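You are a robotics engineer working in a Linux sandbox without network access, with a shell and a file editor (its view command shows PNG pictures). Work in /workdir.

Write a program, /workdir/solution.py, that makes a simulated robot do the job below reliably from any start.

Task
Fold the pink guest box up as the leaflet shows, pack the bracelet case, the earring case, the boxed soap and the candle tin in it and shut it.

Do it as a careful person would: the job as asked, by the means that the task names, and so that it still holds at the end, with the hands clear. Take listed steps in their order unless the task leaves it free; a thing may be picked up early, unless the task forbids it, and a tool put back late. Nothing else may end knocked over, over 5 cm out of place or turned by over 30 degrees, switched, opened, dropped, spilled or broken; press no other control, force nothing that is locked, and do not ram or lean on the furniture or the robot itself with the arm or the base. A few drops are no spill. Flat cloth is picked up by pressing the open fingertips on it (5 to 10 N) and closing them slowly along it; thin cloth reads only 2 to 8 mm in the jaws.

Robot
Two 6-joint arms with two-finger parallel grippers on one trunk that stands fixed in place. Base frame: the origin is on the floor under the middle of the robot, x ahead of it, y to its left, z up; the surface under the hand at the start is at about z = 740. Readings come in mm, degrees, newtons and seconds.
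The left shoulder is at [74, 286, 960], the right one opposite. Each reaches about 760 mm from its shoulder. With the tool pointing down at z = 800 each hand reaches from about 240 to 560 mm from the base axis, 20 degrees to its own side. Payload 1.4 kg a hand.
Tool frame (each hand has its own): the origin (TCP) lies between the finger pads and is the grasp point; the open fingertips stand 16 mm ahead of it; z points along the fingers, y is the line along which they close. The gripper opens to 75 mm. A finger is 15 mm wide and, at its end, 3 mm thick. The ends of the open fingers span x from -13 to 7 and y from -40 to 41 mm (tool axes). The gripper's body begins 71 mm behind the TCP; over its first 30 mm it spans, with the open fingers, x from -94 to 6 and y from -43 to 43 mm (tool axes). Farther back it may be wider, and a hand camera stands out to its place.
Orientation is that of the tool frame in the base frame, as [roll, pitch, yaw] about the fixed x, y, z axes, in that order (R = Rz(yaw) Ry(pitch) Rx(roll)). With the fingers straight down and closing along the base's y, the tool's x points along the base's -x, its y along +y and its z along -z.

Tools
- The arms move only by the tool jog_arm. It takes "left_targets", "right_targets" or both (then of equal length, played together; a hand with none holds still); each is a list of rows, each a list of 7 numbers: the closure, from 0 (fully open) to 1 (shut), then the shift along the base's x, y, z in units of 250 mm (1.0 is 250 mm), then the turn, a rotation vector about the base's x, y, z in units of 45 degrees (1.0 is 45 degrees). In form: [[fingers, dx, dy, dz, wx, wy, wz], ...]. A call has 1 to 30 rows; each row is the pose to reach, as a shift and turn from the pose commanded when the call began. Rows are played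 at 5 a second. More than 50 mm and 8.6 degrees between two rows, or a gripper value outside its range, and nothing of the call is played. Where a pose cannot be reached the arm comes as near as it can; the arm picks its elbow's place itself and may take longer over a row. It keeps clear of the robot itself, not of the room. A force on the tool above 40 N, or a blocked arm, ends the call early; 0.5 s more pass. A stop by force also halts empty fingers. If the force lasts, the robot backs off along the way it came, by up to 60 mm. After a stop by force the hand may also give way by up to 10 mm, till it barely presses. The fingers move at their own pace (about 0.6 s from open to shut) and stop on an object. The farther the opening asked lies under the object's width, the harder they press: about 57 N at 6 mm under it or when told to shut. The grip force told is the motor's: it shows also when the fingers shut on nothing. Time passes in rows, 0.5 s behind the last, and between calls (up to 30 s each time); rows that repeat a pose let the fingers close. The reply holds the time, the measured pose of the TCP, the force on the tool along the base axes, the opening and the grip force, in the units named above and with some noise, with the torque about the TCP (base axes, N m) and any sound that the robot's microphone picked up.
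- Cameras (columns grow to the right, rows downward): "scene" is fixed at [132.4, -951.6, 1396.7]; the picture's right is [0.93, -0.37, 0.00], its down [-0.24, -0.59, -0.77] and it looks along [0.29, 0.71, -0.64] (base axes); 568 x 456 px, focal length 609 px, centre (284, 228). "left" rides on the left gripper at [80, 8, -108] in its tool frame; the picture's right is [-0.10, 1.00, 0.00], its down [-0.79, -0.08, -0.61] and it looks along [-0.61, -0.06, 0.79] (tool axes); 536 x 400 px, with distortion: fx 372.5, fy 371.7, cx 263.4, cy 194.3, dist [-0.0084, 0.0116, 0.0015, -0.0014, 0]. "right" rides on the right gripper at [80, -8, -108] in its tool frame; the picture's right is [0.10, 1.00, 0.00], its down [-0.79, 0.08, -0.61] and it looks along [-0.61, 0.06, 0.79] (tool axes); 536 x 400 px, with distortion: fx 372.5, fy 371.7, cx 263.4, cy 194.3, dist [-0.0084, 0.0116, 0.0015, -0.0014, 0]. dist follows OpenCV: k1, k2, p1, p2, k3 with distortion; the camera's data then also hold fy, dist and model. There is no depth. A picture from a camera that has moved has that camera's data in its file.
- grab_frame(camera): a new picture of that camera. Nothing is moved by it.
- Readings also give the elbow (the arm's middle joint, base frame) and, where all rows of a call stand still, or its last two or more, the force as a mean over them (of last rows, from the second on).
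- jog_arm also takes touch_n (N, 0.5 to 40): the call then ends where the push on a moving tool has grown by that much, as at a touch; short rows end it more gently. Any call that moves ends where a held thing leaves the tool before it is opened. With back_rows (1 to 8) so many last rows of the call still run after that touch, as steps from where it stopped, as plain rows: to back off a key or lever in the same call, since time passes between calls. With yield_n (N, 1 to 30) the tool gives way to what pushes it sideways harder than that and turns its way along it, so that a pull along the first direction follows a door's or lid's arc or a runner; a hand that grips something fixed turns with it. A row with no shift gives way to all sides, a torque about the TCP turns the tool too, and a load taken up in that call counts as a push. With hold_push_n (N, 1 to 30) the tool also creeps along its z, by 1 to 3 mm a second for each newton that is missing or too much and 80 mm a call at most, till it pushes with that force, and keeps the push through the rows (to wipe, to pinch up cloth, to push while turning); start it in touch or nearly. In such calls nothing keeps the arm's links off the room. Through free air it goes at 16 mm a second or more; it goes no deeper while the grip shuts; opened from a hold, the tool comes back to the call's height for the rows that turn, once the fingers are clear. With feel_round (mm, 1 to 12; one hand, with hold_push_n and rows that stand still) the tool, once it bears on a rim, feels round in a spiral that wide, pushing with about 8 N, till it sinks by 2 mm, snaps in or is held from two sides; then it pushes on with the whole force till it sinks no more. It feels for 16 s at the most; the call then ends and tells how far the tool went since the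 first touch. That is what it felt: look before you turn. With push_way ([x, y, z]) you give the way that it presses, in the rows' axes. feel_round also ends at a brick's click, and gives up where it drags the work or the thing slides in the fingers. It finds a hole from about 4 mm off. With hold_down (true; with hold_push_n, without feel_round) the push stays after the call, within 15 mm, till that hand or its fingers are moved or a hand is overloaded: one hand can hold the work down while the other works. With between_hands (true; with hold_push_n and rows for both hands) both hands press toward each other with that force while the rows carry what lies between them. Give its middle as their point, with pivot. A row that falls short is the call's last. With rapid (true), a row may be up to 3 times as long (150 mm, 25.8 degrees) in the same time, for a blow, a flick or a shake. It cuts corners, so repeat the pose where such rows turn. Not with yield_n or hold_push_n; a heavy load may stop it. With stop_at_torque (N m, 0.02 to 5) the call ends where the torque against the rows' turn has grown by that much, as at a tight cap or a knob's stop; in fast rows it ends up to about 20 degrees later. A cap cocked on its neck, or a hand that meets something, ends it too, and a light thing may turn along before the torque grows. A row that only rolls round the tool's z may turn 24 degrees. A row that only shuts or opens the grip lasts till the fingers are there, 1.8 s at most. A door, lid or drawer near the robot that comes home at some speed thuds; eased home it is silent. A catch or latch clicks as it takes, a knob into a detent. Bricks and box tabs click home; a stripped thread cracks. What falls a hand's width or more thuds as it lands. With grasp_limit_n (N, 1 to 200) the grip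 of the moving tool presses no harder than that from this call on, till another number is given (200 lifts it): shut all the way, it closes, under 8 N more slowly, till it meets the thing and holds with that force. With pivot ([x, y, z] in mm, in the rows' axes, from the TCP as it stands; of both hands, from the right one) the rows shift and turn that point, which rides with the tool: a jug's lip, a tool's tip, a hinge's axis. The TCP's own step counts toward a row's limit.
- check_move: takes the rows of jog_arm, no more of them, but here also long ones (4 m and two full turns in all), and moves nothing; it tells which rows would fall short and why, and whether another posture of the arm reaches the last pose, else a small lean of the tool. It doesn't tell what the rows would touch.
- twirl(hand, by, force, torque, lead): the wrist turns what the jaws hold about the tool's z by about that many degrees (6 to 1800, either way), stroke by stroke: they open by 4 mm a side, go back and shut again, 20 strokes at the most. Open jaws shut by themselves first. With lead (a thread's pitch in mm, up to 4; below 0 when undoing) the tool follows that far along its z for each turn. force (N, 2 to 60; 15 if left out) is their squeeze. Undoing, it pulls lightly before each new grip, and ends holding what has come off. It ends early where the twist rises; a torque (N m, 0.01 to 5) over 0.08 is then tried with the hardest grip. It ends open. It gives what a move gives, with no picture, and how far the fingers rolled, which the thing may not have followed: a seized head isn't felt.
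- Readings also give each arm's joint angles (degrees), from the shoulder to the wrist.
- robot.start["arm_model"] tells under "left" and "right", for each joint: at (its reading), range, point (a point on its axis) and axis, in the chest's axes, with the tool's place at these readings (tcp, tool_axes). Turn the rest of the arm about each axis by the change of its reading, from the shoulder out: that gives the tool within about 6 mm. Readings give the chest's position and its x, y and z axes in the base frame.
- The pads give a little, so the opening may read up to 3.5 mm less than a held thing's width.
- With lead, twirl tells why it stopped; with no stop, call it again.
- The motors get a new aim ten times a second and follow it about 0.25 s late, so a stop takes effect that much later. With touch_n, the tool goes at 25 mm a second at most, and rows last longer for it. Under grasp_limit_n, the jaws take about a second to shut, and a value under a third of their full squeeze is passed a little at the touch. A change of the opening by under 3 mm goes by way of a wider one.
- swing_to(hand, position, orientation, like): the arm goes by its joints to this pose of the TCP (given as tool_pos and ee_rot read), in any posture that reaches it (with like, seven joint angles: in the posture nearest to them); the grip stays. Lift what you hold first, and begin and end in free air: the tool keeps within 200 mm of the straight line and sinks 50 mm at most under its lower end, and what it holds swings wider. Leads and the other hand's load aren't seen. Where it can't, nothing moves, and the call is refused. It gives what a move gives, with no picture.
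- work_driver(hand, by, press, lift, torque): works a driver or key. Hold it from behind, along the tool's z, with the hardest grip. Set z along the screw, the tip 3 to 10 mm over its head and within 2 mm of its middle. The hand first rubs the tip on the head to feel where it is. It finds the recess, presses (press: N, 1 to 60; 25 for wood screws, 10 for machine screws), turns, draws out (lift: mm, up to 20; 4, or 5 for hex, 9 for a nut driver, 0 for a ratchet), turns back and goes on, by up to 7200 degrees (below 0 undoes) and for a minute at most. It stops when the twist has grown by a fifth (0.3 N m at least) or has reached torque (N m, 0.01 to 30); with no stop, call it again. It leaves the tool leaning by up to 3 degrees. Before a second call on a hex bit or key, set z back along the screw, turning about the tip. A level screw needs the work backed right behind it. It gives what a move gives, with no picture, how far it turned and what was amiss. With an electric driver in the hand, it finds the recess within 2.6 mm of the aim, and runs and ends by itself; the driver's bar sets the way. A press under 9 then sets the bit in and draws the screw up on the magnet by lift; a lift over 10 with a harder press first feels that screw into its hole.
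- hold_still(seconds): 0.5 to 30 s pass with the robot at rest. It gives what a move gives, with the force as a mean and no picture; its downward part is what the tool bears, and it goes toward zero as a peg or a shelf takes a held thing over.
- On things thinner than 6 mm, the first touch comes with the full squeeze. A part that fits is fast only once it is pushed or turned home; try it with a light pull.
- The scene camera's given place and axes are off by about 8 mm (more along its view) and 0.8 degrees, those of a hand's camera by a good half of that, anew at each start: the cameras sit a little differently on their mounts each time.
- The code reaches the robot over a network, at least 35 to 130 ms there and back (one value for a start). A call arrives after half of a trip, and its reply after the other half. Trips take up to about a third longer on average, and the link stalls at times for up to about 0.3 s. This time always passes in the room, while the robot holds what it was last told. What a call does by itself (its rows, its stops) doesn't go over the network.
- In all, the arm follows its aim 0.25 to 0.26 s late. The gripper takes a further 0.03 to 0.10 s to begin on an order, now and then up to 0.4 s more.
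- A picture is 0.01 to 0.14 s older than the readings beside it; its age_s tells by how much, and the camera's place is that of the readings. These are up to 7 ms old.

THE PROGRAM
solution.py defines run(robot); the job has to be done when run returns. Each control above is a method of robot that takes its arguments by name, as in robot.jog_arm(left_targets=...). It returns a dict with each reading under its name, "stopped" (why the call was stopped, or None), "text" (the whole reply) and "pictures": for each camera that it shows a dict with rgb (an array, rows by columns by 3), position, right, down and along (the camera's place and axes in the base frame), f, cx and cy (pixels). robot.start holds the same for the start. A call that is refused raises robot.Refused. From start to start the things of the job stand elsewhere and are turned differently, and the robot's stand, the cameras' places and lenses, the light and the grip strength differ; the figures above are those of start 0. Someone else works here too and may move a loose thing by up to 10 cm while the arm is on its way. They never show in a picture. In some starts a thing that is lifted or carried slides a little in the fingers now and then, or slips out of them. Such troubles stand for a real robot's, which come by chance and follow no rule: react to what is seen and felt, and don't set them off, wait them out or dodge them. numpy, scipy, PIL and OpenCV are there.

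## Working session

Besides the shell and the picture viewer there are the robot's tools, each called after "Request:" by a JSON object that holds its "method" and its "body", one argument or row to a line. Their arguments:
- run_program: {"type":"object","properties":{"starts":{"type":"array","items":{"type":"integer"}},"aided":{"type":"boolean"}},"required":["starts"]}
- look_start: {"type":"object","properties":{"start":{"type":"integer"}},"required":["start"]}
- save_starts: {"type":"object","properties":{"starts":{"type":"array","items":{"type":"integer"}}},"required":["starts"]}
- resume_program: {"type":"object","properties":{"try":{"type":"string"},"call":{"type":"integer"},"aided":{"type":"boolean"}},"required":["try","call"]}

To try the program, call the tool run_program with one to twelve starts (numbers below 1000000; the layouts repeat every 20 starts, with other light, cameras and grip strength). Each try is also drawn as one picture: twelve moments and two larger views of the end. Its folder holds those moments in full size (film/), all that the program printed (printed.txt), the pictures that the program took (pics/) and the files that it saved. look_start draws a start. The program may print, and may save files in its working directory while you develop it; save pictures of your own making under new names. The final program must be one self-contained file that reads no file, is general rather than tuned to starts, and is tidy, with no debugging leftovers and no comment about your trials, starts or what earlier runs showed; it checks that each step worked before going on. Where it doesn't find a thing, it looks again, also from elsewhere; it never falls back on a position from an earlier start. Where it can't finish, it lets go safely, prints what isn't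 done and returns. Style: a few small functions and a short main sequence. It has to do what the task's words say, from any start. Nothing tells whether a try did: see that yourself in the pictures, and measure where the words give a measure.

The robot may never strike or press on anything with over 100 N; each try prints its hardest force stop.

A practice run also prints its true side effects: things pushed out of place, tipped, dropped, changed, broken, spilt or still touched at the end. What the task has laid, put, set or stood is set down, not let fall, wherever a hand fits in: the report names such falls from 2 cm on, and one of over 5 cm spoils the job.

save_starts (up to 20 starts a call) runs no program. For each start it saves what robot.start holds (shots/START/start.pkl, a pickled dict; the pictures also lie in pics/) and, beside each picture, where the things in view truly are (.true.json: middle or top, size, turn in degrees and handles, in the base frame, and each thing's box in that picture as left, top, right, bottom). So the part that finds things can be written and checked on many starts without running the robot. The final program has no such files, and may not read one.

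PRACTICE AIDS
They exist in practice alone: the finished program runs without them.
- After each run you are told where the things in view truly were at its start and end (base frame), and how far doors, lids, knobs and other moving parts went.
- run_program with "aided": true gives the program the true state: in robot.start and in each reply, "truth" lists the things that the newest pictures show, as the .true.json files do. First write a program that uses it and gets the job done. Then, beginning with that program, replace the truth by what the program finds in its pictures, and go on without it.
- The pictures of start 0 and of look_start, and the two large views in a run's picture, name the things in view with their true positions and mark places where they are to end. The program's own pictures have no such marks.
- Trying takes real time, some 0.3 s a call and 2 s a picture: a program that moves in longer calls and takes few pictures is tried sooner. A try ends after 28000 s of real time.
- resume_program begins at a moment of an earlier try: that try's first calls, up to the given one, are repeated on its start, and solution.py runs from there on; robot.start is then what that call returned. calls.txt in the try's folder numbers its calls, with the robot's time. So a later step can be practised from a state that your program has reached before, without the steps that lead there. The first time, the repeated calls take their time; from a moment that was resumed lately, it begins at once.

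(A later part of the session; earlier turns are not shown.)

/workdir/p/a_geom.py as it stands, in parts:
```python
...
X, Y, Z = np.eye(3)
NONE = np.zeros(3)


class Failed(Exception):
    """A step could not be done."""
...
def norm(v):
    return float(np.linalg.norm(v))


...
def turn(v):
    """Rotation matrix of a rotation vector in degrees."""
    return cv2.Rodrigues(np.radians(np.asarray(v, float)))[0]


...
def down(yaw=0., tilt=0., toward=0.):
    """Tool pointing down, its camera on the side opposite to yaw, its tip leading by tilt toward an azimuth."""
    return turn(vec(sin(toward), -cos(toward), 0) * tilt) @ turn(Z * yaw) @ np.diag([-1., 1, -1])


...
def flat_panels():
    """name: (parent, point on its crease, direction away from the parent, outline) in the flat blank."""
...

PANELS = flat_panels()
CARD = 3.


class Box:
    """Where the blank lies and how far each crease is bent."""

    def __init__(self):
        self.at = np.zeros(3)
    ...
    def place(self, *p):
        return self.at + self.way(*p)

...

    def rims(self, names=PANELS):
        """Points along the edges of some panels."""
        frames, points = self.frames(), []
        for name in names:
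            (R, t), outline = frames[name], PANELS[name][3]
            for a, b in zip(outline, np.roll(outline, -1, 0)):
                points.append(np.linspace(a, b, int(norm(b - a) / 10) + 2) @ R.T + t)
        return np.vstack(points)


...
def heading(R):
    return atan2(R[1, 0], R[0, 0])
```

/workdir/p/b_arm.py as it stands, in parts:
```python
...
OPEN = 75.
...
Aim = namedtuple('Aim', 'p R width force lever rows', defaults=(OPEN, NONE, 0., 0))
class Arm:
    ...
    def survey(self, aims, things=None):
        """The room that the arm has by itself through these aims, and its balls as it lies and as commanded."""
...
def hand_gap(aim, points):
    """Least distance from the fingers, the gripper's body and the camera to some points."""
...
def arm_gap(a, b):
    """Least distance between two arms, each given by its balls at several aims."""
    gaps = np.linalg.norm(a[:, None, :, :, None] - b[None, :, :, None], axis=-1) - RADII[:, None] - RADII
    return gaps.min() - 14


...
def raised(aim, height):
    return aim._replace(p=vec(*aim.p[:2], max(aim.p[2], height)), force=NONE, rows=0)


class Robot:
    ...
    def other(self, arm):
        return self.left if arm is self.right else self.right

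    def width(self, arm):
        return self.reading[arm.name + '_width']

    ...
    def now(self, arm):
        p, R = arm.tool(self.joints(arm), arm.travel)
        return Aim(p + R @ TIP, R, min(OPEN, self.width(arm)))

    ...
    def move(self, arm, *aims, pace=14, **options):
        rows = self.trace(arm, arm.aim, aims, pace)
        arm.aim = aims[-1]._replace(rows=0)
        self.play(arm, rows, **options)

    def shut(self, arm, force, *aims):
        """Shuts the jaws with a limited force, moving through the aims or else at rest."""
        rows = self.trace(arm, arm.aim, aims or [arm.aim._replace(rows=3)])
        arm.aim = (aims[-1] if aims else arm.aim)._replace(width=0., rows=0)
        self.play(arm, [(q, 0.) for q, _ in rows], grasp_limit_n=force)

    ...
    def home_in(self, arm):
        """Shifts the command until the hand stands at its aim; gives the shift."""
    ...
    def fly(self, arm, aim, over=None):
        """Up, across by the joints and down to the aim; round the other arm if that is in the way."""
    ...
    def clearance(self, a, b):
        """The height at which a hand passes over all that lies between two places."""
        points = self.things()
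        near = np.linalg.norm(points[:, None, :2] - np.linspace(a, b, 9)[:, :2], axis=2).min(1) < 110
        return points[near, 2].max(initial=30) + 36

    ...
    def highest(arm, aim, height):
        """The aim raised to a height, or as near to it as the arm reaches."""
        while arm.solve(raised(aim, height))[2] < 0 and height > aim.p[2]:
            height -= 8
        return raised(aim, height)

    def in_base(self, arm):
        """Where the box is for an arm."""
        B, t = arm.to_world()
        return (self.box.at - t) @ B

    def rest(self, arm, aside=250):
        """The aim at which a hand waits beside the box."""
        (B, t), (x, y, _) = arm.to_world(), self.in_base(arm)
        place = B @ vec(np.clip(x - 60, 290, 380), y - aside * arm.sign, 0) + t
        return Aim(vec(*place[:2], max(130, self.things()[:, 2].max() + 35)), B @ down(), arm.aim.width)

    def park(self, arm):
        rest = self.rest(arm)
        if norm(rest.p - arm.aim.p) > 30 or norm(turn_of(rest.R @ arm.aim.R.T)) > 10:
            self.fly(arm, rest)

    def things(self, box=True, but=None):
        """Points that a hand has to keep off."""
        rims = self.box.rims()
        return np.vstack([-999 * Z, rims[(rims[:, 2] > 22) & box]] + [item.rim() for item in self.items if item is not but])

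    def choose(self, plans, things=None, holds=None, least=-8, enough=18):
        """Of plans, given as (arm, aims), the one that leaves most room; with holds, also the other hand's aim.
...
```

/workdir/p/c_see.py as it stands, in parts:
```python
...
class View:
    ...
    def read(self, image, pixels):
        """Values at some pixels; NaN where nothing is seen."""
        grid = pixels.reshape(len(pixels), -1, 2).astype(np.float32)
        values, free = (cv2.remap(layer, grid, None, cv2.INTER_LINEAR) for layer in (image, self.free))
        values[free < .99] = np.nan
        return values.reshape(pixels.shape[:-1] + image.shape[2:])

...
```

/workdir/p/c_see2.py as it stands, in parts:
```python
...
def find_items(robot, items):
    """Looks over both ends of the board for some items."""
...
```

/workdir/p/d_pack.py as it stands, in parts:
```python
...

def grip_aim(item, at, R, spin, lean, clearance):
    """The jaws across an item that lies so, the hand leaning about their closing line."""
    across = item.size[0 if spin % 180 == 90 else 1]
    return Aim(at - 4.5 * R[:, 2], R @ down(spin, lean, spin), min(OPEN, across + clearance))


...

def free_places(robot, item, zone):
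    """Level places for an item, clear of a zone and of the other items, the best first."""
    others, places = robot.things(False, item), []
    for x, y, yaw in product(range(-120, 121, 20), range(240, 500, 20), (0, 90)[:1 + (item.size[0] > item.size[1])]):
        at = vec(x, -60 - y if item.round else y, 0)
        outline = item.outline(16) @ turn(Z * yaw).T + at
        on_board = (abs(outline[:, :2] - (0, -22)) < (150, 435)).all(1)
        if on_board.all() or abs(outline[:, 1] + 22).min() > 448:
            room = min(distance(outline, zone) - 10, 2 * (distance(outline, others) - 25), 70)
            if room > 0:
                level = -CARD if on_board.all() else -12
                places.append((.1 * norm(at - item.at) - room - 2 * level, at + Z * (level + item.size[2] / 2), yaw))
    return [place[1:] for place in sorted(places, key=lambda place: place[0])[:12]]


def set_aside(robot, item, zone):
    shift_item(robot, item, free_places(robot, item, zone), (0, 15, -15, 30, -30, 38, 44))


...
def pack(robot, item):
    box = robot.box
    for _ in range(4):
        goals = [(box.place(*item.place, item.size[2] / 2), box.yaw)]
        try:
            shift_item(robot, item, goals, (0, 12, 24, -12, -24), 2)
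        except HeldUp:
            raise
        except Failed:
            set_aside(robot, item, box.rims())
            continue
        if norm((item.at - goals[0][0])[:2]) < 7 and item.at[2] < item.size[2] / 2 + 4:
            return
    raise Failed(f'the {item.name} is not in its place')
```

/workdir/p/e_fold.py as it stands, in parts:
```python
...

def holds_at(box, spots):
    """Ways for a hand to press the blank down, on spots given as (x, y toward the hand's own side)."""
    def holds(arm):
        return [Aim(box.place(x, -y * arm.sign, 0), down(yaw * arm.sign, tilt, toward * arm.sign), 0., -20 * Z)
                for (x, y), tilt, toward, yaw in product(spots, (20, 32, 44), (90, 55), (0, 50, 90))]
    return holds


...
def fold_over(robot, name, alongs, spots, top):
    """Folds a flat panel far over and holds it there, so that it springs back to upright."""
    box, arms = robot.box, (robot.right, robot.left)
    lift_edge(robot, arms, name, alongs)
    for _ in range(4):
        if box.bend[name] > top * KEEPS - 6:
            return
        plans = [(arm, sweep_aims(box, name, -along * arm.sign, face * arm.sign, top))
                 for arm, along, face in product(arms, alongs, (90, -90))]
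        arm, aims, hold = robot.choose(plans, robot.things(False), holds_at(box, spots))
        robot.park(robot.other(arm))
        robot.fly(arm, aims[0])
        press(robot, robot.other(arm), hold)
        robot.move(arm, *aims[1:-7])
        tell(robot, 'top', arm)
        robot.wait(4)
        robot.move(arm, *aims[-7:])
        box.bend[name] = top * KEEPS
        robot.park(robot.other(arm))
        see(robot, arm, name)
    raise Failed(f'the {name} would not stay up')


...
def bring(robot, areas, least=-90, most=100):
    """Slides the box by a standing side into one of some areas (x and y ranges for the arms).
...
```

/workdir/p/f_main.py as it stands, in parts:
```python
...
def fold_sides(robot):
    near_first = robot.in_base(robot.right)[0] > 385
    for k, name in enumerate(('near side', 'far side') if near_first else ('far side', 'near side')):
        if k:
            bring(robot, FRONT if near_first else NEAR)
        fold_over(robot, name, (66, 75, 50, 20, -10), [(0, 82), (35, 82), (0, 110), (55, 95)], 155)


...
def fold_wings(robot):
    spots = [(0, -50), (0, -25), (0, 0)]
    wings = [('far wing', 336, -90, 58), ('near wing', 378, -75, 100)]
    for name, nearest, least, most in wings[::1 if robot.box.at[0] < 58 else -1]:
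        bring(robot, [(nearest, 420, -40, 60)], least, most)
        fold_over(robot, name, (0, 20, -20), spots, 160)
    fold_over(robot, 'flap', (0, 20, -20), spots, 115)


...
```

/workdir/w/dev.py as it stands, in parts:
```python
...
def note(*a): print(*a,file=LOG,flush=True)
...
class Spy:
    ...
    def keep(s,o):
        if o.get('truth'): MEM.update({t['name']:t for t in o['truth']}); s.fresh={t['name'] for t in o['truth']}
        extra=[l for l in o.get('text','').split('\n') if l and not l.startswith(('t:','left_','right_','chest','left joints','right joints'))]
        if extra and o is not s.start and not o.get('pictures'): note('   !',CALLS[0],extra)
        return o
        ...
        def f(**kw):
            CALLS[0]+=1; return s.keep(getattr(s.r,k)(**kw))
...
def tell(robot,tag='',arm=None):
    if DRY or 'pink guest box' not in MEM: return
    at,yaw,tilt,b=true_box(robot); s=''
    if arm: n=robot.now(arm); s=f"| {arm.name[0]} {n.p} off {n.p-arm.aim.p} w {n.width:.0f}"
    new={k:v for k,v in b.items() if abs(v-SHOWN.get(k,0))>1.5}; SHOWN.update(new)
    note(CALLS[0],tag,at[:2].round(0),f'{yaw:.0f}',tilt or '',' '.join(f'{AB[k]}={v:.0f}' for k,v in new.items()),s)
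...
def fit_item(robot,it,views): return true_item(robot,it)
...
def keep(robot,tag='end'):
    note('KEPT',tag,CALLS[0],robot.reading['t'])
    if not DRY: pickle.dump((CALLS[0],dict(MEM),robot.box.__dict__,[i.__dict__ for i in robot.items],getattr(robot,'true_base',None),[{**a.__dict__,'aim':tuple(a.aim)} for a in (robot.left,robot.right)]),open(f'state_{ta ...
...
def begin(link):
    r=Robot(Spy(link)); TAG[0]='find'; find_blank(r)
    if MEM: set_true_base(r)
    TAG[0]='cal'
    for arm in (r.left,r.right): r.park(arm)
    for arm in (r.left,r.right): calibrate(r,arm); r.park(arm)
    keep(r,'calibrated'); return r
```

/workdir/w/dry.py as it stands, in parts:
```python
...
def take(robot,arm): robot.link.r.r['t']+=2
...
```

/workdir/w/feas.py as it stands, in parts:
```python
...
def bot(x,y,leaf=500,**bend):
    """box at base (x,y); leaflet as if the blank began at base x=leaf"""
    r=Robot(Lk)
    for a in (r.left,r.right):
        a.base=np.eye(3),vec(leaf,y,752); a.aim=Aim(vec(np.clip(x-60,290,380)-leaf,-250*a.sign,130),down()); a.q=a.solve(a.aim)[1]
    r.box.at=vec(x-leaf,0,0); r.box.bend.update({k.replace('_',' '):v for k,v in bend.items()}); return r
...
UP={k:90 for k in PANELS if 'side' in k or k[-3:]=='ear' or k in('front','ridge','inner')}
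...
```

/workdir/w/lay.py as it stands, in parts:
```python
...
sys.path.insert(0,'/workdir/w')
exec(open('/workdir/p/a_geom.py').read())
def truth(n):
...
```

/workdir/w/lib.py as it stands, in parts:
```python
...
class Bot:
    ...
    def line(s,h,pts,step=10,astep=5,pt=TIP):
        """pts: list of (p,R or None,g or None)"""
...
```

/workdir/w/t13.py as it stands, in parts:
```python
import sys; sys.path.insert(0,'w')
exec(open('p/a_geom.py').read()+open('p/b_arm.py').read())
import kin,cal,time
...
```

View /workdir/w/a.png

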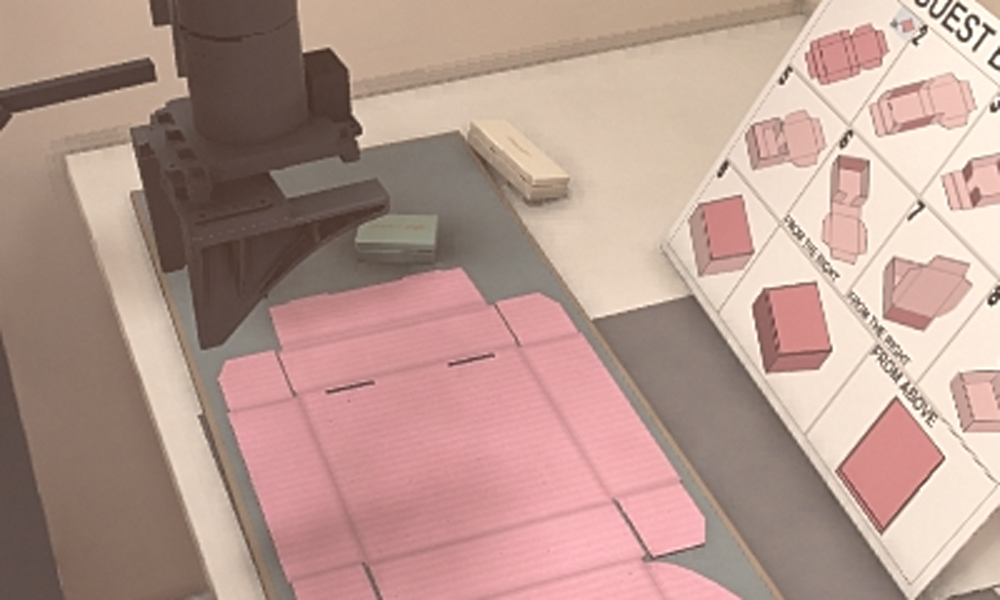

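```bash
cd /workdir; python3 - <<'E'
s=open('p/a_geom.py').read()
s=s.replace("""    def rims(self, names=PANELS):
        \"\"\"Points along the edges of some panels.\"\"\"
        frames, points = self.frames(), []""","""    def rims(self, names=PANELS, **bends):
        \"\"\"Points along the edges of some panels.\"\"\"
        frames, points = self.frames(**bends), []""")
s=s.replace("""PANELS = flat_panels()
CARD = 3.
""","""PANELS = flat_panels()
CARD = 3.


def family(name):
    \"\"\"A panel and all that hang on it.\"\"\"
    return [name] + [member for child in PANELS if PANELS[child][0] == name for member in family(child)]
""")
open('p/a_geom.py','w').write(s)

s=open('p/e_fold.py').read()
s=s.replace('''def holds_at(box, spots):
    """Ways for a hand to press the blank down, on spots given as (x, y toward the hand's own side)."""
    def holds(arm):
        return [Aim(box.place(x, -y * arm.sign, 0), down(yaw * arm.sign, tilt, toward * arm.sign), 0., -20 * Z)
                for (x, y), tilt, toward, yaw in product(spots, (20, 32, 44), (90, 55), (0, 50, 90))]
    return holds''','''def holds_at(box, spots, swept=FAR_OFF):
    """Ways for a hand to press the blank down, on spots given as (x, y toward the hand's own side)."""
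    def holds(arm):
        aims = [Aim(box.place(x, -y * arm.sign, 0), down(yaw * arm.sign, tilt, toward * arm.sign), 0., -20 * Z)
                for (x, y), tilt, toward, yaw in product(spots, (20, 32, 44), (90, 55), (0, 50, 90))]
        return [aim for aim in aims if hand_gap(aim, swept) > 10]
    return holds''')
s=s.replace("""        arm, aims, hold = robot.choose(plans, robot.things(False), holds_at(box, spots))
        robot.park(robot.other(arm))""","""        swept = np.vstack([box.rims(family(name), **{name: bend}) for bend in (90, (90 + top) / 2, top)])
        arm, aims, hold = robot.choose(plans, robot.things(False), holds_at(box, spots, swept))
        robot.park(robot.other(arm))""")
open('p/e_fold.py','w').write(s)
s=open('p/a_geom.py').read()
s=s.replace("NONE = np.zeros(3)\n","NONE = np.zeros(3)\nFAR_OFF = np.array([-999 * Z])\n")
open('p/a_geom.py','w').write(s)
s=open('p/b_arm.py').read()
s=s.replace("np.vstack([-999 * Z, rims","np.vstack([FAR_OFF, rims")
open('p/b_arm.py','w').write(s)

s=open('p/f_main.py').read()
s=s.replace("[(0, 82), (35, 82), (0, 110), (55, 95)]","[(0, 82), (20, 82), (0, 110), (20, 125), (55, 95)]")
s=s.replace("""    fold_over(robot, 'flap', (0, 20, -20), spots, 115)
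""","""    bring(robot, [(380, 420, -40, 60)])
    fold_over(robot, 'flap', (0, 20, -20), spots, 115)
""")
open('p/f_main.py','w').write(s)

s=open('p/d_pack.py').read()
a=s.index("def grip_aim"); b=s.index("def free_places")
new='''def grip_aim(item, at, yaw, spin, lean, clearance):
    """The jaws across an item that lies so, the hand leaning about their closing line."""
    across = item.size[0 if spin % 180 == 90 else 1]
    return Aim(at - 4.5 * Z, down(yaw + spin, lean, yaw + spin), min(OPEN, across + clearance))


def carry_plans(robot, item, goals, leans, skews):
    """Ways to pick an item up and set it down at one of the goals, given as (middle, yaw)."""
    spins = range(0, 360, 30 if item.round else 180 if item.size[0] > OPEN else 90)
    arm, things, plans = robot.right if item.round else robot.left, robot.things(but=item), []
    for skew, lean, spin in product(skews, leans, spins):
        pick = grip_aim(item, item.at, heading(item.R) + skew, spin, lean, 24 + abs(skew))
        if len(plans) < 300 and arm.survey([pick], things)[0] > -8:
            puts = [grip_aim(item, at, yaw, again, lean, 8 + abs(skew)) for (at, yaw), again in product(goals, spins)
                    if item.size[0] == item.size[1] or (again - spin) % 180 == 0]
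            plans += [(arm, [pick, raised(put, 80), put]) for put in puts]
    return plans


def pick_up(robot, arm, item, pick):
    """Looks again from just above the item and grasps it; False if it was not there."""
    robot.fly(arm, pick._replace(p=pick.p + 50 * Z - 14 * pick.R[:, 2], width=OPEN))
    at, yaw, TAG[0] = item.at, heading(item.R), 'pick ' + item.name
    if not fit_item(robot, item, [take(robot, arm)]) or norm(item.at - at) > 25:
        return False
    pick = pick._replace(p=pick.p + item.at - at, R=turn(Z * (heading(item.R) - yaw)) @ pick.R)
    robot.move(arm, pick._replace(p=pick.p + 26 * Z))
    pick = pick._replace(p=pick.p + robot.home_in(arm))
    robot.move(arm, pick._replace(rows=4), pick._replace(rows=1))
    tell(robot, 'at', arm)
    if robot.now(arm).p[2] < item.at[2] + 4:
        robot.shut(arm, 30)
        tell(robot, 'shut', arm)
        robot.held = robot.width(arm) > item.size[1] - 8
    if not robot.held:
        robot.move(arm, pick._replace(rows=3), pick._replace(p=pick.p + 50 * Z))
    return robot.held


def put_down(robot, arm, item, put, goal):
    """Carries the item, sees how it sits in the jaws and sets it down with its middle at the goal."""
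    hand, held = robot.now(arm), put._replace(width=0.)
    seat, axes, item.at = hand.R.T @ (item.at - hand.p), hand.R.T @ item.R, None
    robot.fly(arm, raised(held, max(held.p[2] + 25, robot.clearance(held.p, held.p) - 10)))
    hand, TAG[0] = robot.now(arm), 'held ' + item.name
    item.at, item.R = hand.p + hand.R @ seat, hand.R @ axes
    fit_item(robot, item, [take(robot, arm)])
    slid, axes = hand.R.T @ (item.at - hand.p), hand.R.T @ item.R
    note('   seat', seat, slid)
    held = held._replace(p=goal - held.R @ slid)
    robot.move(arm, held._replace(p=held.p + 30 * Z))
    held = held._replace(p=held.p + robot.home_in(arm))
    robot.move(arm, held._replace(p=held.p + 8 * Z), held._replace(force=-4 * Z, rows=4))
    tell(robot, 'down', arm)
    hand, put = robot.now(arm), held._replace(width=put.width)
    item.at, item.R, robot.held = hand.p + hand.R @ slid, turn(Z * heading(hand.R @ axes)), False
    robot.move(arm, put._replace(rows=3), put._replace(rows=1), raised(put, 70))
    robot.move(arm, raised(put, 70)._replace(width=OPEN, rows=2))
    TAG[0] = 'put ' + item.name
    fit_item(robot, item, [take(robot, arm)])


def shift_item(robot, item, goals, leans, skews=(0,), least=-8):
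    """Picks an item up and sets it down at one of the goals."""
    for _ in range(4):
        plans = carry_plans(robot, item, goals, leans, skews)
        arm, (pick, _, put), _ = robot.choose(plans, robot.things(but=item), least=least, enough=9)
        if pick_up(robot, arm, item, pick):
            return put_down(robot, arm, item, put, put.p + 4.5 * Z)
        find_items(robot, [item])
    raise Failed(f'the {item.name} could not be grasped')


'''
s=s[:a]+new+s[b:]
s=s.replace("(0, 15, -15, 30, -30, 38, 44))","(0, 15, -15, 30, -30, 38, 44), (0, 15, -15, 28, -28))")
s=s.replace("(0, 12, 24, -12, -24), 2)","(0, 12, 24, -12, -24), least=2)")
open('p/d_pack.py','w').write(s)
E
(OMP_NUM_THREADS=1 python3 w/dry.py 1 3 4 2 > /tmp/d1.txt 2>&1 &) ; OMP_NUM_THREADS=1 python3 w/dry.py 8 10 11 19 > /tmp/d2.txt 2>&1; sleep 20; cat /tmp/d1.txt /tmp/d2.txt | grep -v "raise_lid', 'park\|shut_lid', 'fly" | cut -c1-150 | head -230
```

```text
START 1 [ 348. -128.]
  bring [ 348. -128.] [32. 40.  0.] 
  bring [380. -88.] [-32.  50.   0.] 
  bring [348. -38.] [32.  0.  0.] 
  pick bracelet case left [ 14. 466.  -1.] -22 0 64.0
  room left -1.1 ['pack', 'shift_item']
  pick earring case left [-154.  255.   10.] -8 15 70.0
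  pick earring case left [ 19.63 299.01  10.37] 0 12 70.0
  pick boxed soap left [-95. 351.   8.] -42 0 75.0
  pick candle tin right [ -59. -411.   10.] -140 0 75.0
  ok 718 29
START 3 [ 298. -178.]
  room right 1.96 ['fold_sides', 'fold_over']
TIGHT ['fold_sides', 'fold_over', 'park', 'fly'] left [28. -2.  5. -2.]
  bring [ 298. -178.] [82. 90.  0.] 
  in the way earring case 
  pick earring case left [-40. 255.  10.] -49 0 70.0
  in the way boxed soap 
  pick boxed soap left [183. 238.   4.] 24 0 66.0
  bring [380. -88.] [ 0. 50.  0.] 
  bring [380. -38.] [-42.   0.   0.] 
  bring [338. -38.] [44.  0.  0.] 
  pick bracelet case left [-20. 405.   8.] 33 0 64.0
  pick earring case left [119.71 378.93  10.34] -90 12 70.0
  pick boxed soap left [120.02 478.95  -0.68] -90 12 75.0
  pick candle tin right [ -42. -441.   10.] -97 0 75.0
  ok 762 31
START 4 [ 282. -139.]
  room left 2.03 ['fold_sides', 'fold_over']
TIGHT ['fold_sides', 'fold_over', 'move'] left [10. 99. -4. 99.]
TIGHT ['fold_sides', 'fold_over', 'move'] left [22. 99. -4. 99.]
  bring [ 282. -139.] [98. 51.  0.] 
  in the way boxed soap 
  pick boxed soap left [ 84. 245.   8.] -152 15 66.0
  bring [380. -88.] [ 0. 50.  0.] 
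  bring [380. -38.] [-42.   0.   0.] 
  bring [338. -38.] [42.  0.  0.] 
  pick bracelet case left [ 33. 435.   6.] -52 0 64.0
  pick earring case left [ -6. 290.  10.] -112 12 70.0
  room left 0.21 ['pack', 'shift_item']
  pick boxed soap left [-100.11  379.64    8.21] 0 15 66.0
  room left 0.22 ['pack', 'shift_item']
  pick boxed soap left [-100.05  379.72    8.22] 0 15 66.0
  room left 0.22 ['pack', 'shift_item']
  pick boxed soap left [-100.05  379.72    8.22] 0 15 66.0
  room left 0.22 ['pack', 'shift_item']
  pick boxed soap left [-100.05  379.72    8.22] 0 15 66.0
  FAILED the boxed soap is not in its place ['<module>', 'job', 'pack']
START 2 [458.  10.]
  bring [458.  10.] [-39.7   -4.87   0.  ] 
  room left 8.1 ['fold_sides', 'fold_over', 'lift_edge']
  pick bracelet case left [  9.01 320.49   8.  ] 61 0 64.0
  pick earring case left [-102.97  387.34    7.  ] -22 12 70.0
  room None -inf ['pack', 'shift_item']
  pick boxed soap left [238.91 236.88  -1.  ] -10 44 75.0
  pick boxed soap left [120.54 240.     8.64] 15 24 75.0
  pick candle tin right [  30.62 -520.15    6.  ] -69 24 75.0
  ok 690 34
START 8 [346. -79.]
  bring [346. -79.] [33.99 -0.59  0.  ] 
  bring [380. -79.] [-33.28  41.59   0.  ] 
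  bring [346. -38.] [33.99 -0.59  0.  ] 
  pick bracelet case left [ -9.24 387.22   8.  ] 35 0 64.0
  room left -1.14 ['pack', 'shift_item']
  pick earring case left [-123.76  244.2    10.  ] 24 0 70.0
  room left -1.14 ['pack', 'shift_item']
  pick earring case left [-119.63  240.31   10.22] 0 0 70.0
  room left -1.14 ['pack', 'shift_item']
  pick earring case left [-119.78  240.14   10.22] 0 0 70.0
  room left -1.14 ['pack', 'shift_item']
  pick earring case left [-119.81  240.1    10.22] 0 0 70.0
  FAILED the earring case is not in its place ['<module>', 'job', 'pack']
START 10 [439.   9.]
  bring [439.   9.] [-20.99  -0.73   0.  ] 
  in the way boxed soap 
  pick boxed soap left [ 39.35 248.52   8.  ] -23 0 66.0
  room None -inf ['pack', 'shift_item']
  pick bracelet case left [180.19 341.5    4.  ] -52 30 75.0
TIGHT ['pack', 'set_aside', 'shift_item', 'pick_up', 'fly'] left [ -4. 116. 271.  80.]
  FAILED the left arm does not reach ['<module>', 'job', 'pack', 'set_aside', 'shift_item', 'pick_up', 'pick_up', 'move', 'trace']
START 11 [ 290. -166.]
  room right -3.82 ['fold_sides', 'fold_over']
TIGHT ['fold_sides', 'fold_over', 'move'] right [43. 99. -6. 99.]
TIGHT ['fold_sides', 'fold_over', 'park', 'fly'] left [28.  1. -5. 31.]
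  bring [ 290. -166.] [91.35 76.42  0.  ] 
  in the way earring case 
  pick earring case left [ 28.06 289.55  10.  ] -135 0 70.0
  bring [380. -88.] [ 0.87 49.99  0.  ] 
  bring [380. -38.] [-41.99   0.73   0.  ] 
  bring [338. -38.] [43.99 -0.77  0.  ] 
  pick bracelet case left [-70.62 423.3    7.  ] -5 0 64.0
  room left -1.14 ['pack', 'shift_item']
  pick earring case left [-60.33 319.6   10.23] 0 0 70.0
  room left -1.14 ['pack', 'shift_item']
  pick earring case left [-60.31 319.59  10.23] 0 0 70.0
  room left -1.14 ['pack', 'shift_item']
  pick earring case left [-60.35 319.54  10.23] 0 0 70.0
  room left -1.14 ['pack', 'shift_item']
  pick earring case left [-60.36 319.54  10.23] 0 0 70.0
  FAILED the earring case is not in its place ['<module>', 'job', 'pack']
START 19 [498. -78.]
  bring [498. -78.] [-90.  35.   0.] 
  in the way boxed soap 
  pick boxed soap left [-105.  268.    8.] -125 0 75.0
  bring [408. -43.] [15.  5.  0.] 
  pick bracelet case left [130. 374.   8.] 0 24 64.0
  room None -inf ['pack', 'shift_item']
  pick earring case left [142. 203.  10.] 3 30 70.0
  pick earring case left [120.42 239.88  10.52] 0 24 70.0
  pick boxed soap left [-100.07  339.27    8.3 ] 90 0 75.0
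  pick candle tin right [  13. -432.   10.] -143 0 75.0
  ok 744 39
```

```bash
cd /workdir; cat > /tmp/f3.py <<'E'
import sys,os; sys.path.insert(0,'/workdir/w')
from feas import *
B=dict(UP); B.update(back=30,flap=70); B['far wing']=90; B['near wing']=90
for name,k in (('bracelet',0),('earring',1),('soap',2),('tin',3)):
  print(name)
  for y in (45,20,0,-20,-40):
    row=[]
    for x in (360,380,400,420,440):
        r=bot(x,y,x,**B); it=r.items[k]; arm=r.right if it.round else r.left
        for j in range(k): r.items[j].at=r.box.place(*r.items[j].place,11)
        best=(-99,)
        for lean,spin in product((0,12,24,-12,-24),range(0,360,30 if it.round else 180 if k==0 else 90)):
            if k==2 and spin%180==0: continue
            put=grip_aim(it,r.box.place(*it.place,it.size[2]/2),0,spin,lean,8)
            own=arm.survey([put,raised(put,80)])[0]; hg=hand_gap(put,r.things(but=it))+5
            best=max(best,(round(min(own,hg)),round(own),round(hg),lean,spin))
        row.append(best)
    print(y,row)
E
python3 /tmp/f3.py
```

```text
bracelet
45 [(43, 70, 43, 12, 0), (43, 84, 43, 12, 0), (43, 84, 43, 12, 0), (43, 84, 43, 12, 0), (43, 84, 43, 12, 0)]
20 [(43, 70, 43, 12, 0), (43, 84, 43, 12, 0), (43, 84, 43, 12, 0), (43, 84, 43, 12, 0), (43, 84, 43, 12, 0)]
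0 [(43, 70, 43, 12, 0), (43, 84, 43, 12, 0), (43, 84, 43, 12, 0), (43, 84, 43, 12, 0), (43, 84, 43, 12, 0)]
-20 [(43, 70, 43, 12, 0), (43, 84, 43, 12, 0), (43, 84, 43, 12, 0), (43, 84, 43, 12, 0), (43, 82, 43, 12, 0)]
-40 [(43, 70, 43, 12, 0), (43, 84, 43, 12, 0), (43, 84, 43, 12, 0), (43, 82, 43, 12, 0), (43, 45, 43, 12, 0)]
earring
45 [(11, 86, 11, 12, 270), (11, 86, 11, 12, 270), (11, 86, 11, 12, 270), (11, 86, 11, 12, 270), (11, 86, 11, 12, 270)]
20 [(11, 86, 11, 12, 270), (11, 86, 11, 12, 270), (11, 86, 11, 12, 270), (11, 86, 11, 12, 270), (11, 86, 11, 12, 270)]
0 [(11, 86, 11, 12, 270), (11, 86, 11, 12, 270), (11, 86, 11, 12, 270), (11, 86, 11, 12, 270), (11, 84, 11, 12, 270)]
-20 [(11, 86, 11, 12, 270), (11, 86, 11, 12, 270), (11, 86, 11, 12, 270), (11, 85, 11, 12, 270), (11, 56, 11, 12, 270)]
-40 [(11, 86, 11, 12, 270), (11, 86, 11, 12, 270), (11, 84, 11, 12, 270), (11, 52, 11, 12, 270), (11, 14, 11, 12, 270)]
soap
45 [(16, 84, 16, 12, 270), (16, 84, 16, 12, 270), (16, 84, 16, 12, 270), (16, 84, 16, 12, 270), (16, 84, 16, 12, 270)]
20 [(16, 84, 16, 12, 270), (16, 84, 16, 12, 270), (16, 84, 16, 12, 270), (16, 84, 16, 12, 270), (16, 84, 16, 12, 270)]
0 [(16, 84, 16, 12, 270), (16, 84, 16, 12, 270), (16, 84, 16, 12, 270), (16, 84, 16, 12, 270), (16, 84, 16, 12, 270)]
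-20 [(16, 84, 16, 12, 270), (16, 84, 16, 12, 270), (16, 84, 16, 12, 270), (16, 84, 16, 12, 270), (16, 84, 16, 12, 270)]
-40 [(16, 84, 16, 12, 270), (16, 84, 16, 12, 270), (16, 84, 16, 12, 270), (16, 84, 16, 12, 270), (16, 84, 16, 12, 270)]
tin
45 [(12, 68, 12, 0, 90), (12, 56, 12, 0, 90), (12, 42, 12, 0, 90), (11, 79, 11, 12, 90), (11, 49, 11, 12, 90)]
20 [(12, 79, 12, 0, 90), (12, 69, 12, 0, 90), (12, 58, 12, 0, 90), (12, 43, 12, 0, 90), (11, 75, 11, 12, 90)]
0 [(12, 86, 12, 0, 90), (12, 78, 12, 0, 90), (12, 68, 12, 0, 90), (12, 55, 12, 0, 90), (12, 36, 12, 0, 90)]
-20 [(12, 88, 12, 0, 90), (12, 85, 12, 0, 90), (12, 76, 12, 0, 90), (12, 65, 12, 0, 90), (12, 51, 12, 0, 90)]
-40 [(12, 88, 12, 0, 90), (12, 88, 12, 0, 90), (12, 82, 12, 0, 90), (12, 72, 12, 0, 90), (12, 60, 12, 0, 90)]
```

```bash
cd /workdir; cat > /tmp/f3.py <<'E'
import sys,os; sys.path.insert(0,'/workdir/w')
from feas import *
B=dict(UP); B.update(back=32,flap=67); B['far wing']=93; B['near wing']=93
r=bot(380,-38,346,**B); r.items[0].at=r.box.place(0,2,11); it=r.items[1]; it.at=vec(-120,240,10); L,R=r.left,r.right
r.items[3].at=vec(0,-430,10)
things=r.things(but=it)
for lean,spin in product((0,12,24,-12),(0,90,180,270)):
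    put=grip_aim(it,r.box.place(*it.place,13),0,spin,lean,8); pick=grip_aim(it,it.at,0,spin,lean,24)
    own,b=L.survey([put,raised(put,80)],things)
    if b is None: continue
    print(lean,spin,round(own),[ (round(o),round(arm_gap(b,bb))) for o,bb in (R.survey([r.rest(R,d)],r.things()) for d in (250,330,420)) if bb is not None], [round(L.survey([grip_aim(it,it.at,0,s,lean,24)],things)[0]) for s in (0,90,180,270)])
E
python3 /tmp/f3.py
```

```text
0 0 3 [(40, 56), (40, 134), (46, 222)] [9, -3, -170, -3]
12 0 1 [(40, 49), (40, 128), (46, 216)] [-13, -105, -194, -3]
12 270 11 [(40, 44), (40, 121), (46, 210)] [-13, -105, -194, -3]
24 0 0 [(40, 41), (40, 121), (46, 210)] [-20, -139, -214, -3]
24 270 9 [(40, 85), (40, 163), (46, 252)] [-20, -139, -214, -3]
```

```bash
cd /workdir; python3 - <<'E'
s=open('p/d_pack.py').read()
s=s.replace("""    others, places = robot.things(False, item), []
""","""    others, places, handy = robot.things(False, item), [], robot.box.at[0] - robot.in_base(robot.left)[0] + 390
""")
s=s.replace("places.append((.1 * norm(at - item.at) - room - 2 * level, at + Z * (level + item.size[2] / 2), yaw))",
"""cost = .1 * abs(y) + .6 * max(abs(x - handy) - 50, 0) - room - 2 * level
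                places.append((cost, at + Z * (level + item.size[2] / 2), yaw))""")
s=s.replace("arm.survey([pick], things)[0] > -8:","arm.survey([pick, raised(pick, pick.p[2] + 30)], things)[0] > -8:")
s=s.replace("    robot.fly(arm, pick._replace(p=pick.p + 50 * Z - 14 * pick.R[:, 2], width=OPEN))\n","    robot.fly(arm, robot.highest(arm, pick._replace(p=pick.p + 20 * Z - 14 * pick.R[:, 2], width=OPEN), pick.p[2] + 64))\n")
s=s.replace("""    for _ in range(4):
        goals = [(box.place""","""    for least in (3, 0, -3, -6, -8):
        goals = [(box.place""").replace("least=2)","least=least)")
s=s.replace("pick._replace(rows=3), pick._replace(p=pick.p + 50 * Z))","pick._replace(rows=3), pick._replace(p=pick.p + 30 * Z))")
open('p/d_pack.py','w').write(s)
E
(OMP_NUM_THREADS=1 python3 w/dry.py 4 10 > /tmp/d1.txt 2>&1 &) ; OMP_NUM_THREADS=1 python3 w/dry.py 8  11  > /tmp/d2.txt 2>&1; sleep 10; cat /tmp/d1.txt /tmp/d2.txt | grep -v "raise_lid', 'park\|shut_lid', 'fly" | cut -c1-150 | head -230
cat > solution.py <<'E'
import sys; sys.path.insert(0,'/workdir/w')
from dev import *
def run(link):
    r=begin(link)
    try: job(r)
    except Failed as e: note('FAILED',e,[f.name for f in traceback.extract_tb(e.__traceback__)]); tell(r,'end'); keep(r,'failed')
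E
```

```text
START 4 [ 282. -139.]
  room left 2.03 ['fold_sides', 'fold_over']
TIGHT ['fold_sides', 'fold_over', 'move'] left [10. 99. -4. 99.]
TIGHT ['fold_sides', 'fold_over', 'move'] left [22. 99. -4. 99.]
  bring [ 282. -139.] [98. 51.  0.] 
  in the way boxed soap 
  pick boxed soap left [ 84. 245.   8.] -152 0 66.0
  bring [380. -88.] [ 0. 50.  0.] 
  bring [380. -38.] [-42.   0.   0.] 
  bring [338. -38.] [42.  0.  0.] 
  pick bracelet case left [ 33. 435.   6.] -52 0 64.0
  pick earring case left [ -6. 290.  10.] -112 12 70.0
  pick boxed soap left [ 99.65 319.03   8.32] 90 12 75.0
  pick candle tin right [  68. -436.   10.] 50 0 75.0
  ok 743 41
START 10 [439.   9.]
  bring [439.   9.] [-20.99  -0.73   0.  ] 
  in the way boxed soap 
  pick boxed soap left [ 39.35 248.52   8.  ] -23 0 66.0
  room None -inf ['pack', 'shift_item']
  pick bracelet case left [180.19 341.5    4.  ] 128 15 75.0
  pick bracelet case left [-79.53 459.23  -0.61] 152 0 64.0
  pick earring case left [-95.6  244.81  10.  ] -104 12 70.0
  pick boxed soap left [  0.18 338.88   8.34] 90 0 75.0
  pick candle tin right [  62.11 -403.08   10.  ] -115 0 75.0
  ok 725 37
START 8 [346. -79.]
  bring [346. -79.] [33.99 -0.59  0.  ] 
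  bring [380. -79.] [-33.28  41.59   0.  ] 
  bring [346. -38.] [33.99 -0.59  0.  ] 
  pick bracelet case left [ -9.24 387.22   8.  ] 35 0 64.0
  room left -1.14 ['pack', 'shift_item']
  pick earring case left [-123.76  244.2    10.  ] 24 0 70.0
  pick earring case left [ -0.33 239.28  10.29] -90 12 70.0
  pick boxed soap left [105.42 424.22   7.  ] -43 12 75.0
  pick candle tin right [ 150.78 -357.69   10.  ] 57 0 75.0
  ok 709 37
START 11 [ 290. -166.]
  room right -3.82 ['fold_sides', 'fold_over']
TIGHT ['fold_sides', 'fold_over', 'move'] right [43. 99. -6. 99.]
TIGHT ['fold_sides', 'fold_over', 'park', 'fly'] left [28.  1. -5. 31.]
  bring [ 290. -166.] [91.35 76.42  0.  ] 
  in the way earring case 
  pick earring case left [ 28.06 289.55  10.  ] -135 0 70.0
  in the way earring case 
  pick earring case left [119.66 339.1   10.33] -90 0 70.0
  bring [380. -88.] [ 0.87 49.99  0.  ] 
  bring [380. -38.] [-41.99   0.73   0.  ] 
  bring [338. -38.] [43.99 -0.77  0.  ] 
  pick bracelet case left [-70.62 423.3    7.  ] -5 0 64.0
  pick earring case left [119.67 358.98  10.33] 0 12 70.0
  pick boxed soap left [ 44.36 421.29   8.  ] 3 12 75.0
  pick candle tin right [  19.25 -444.4    10.  ] -157 0 75.0
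  ok 769 40
```

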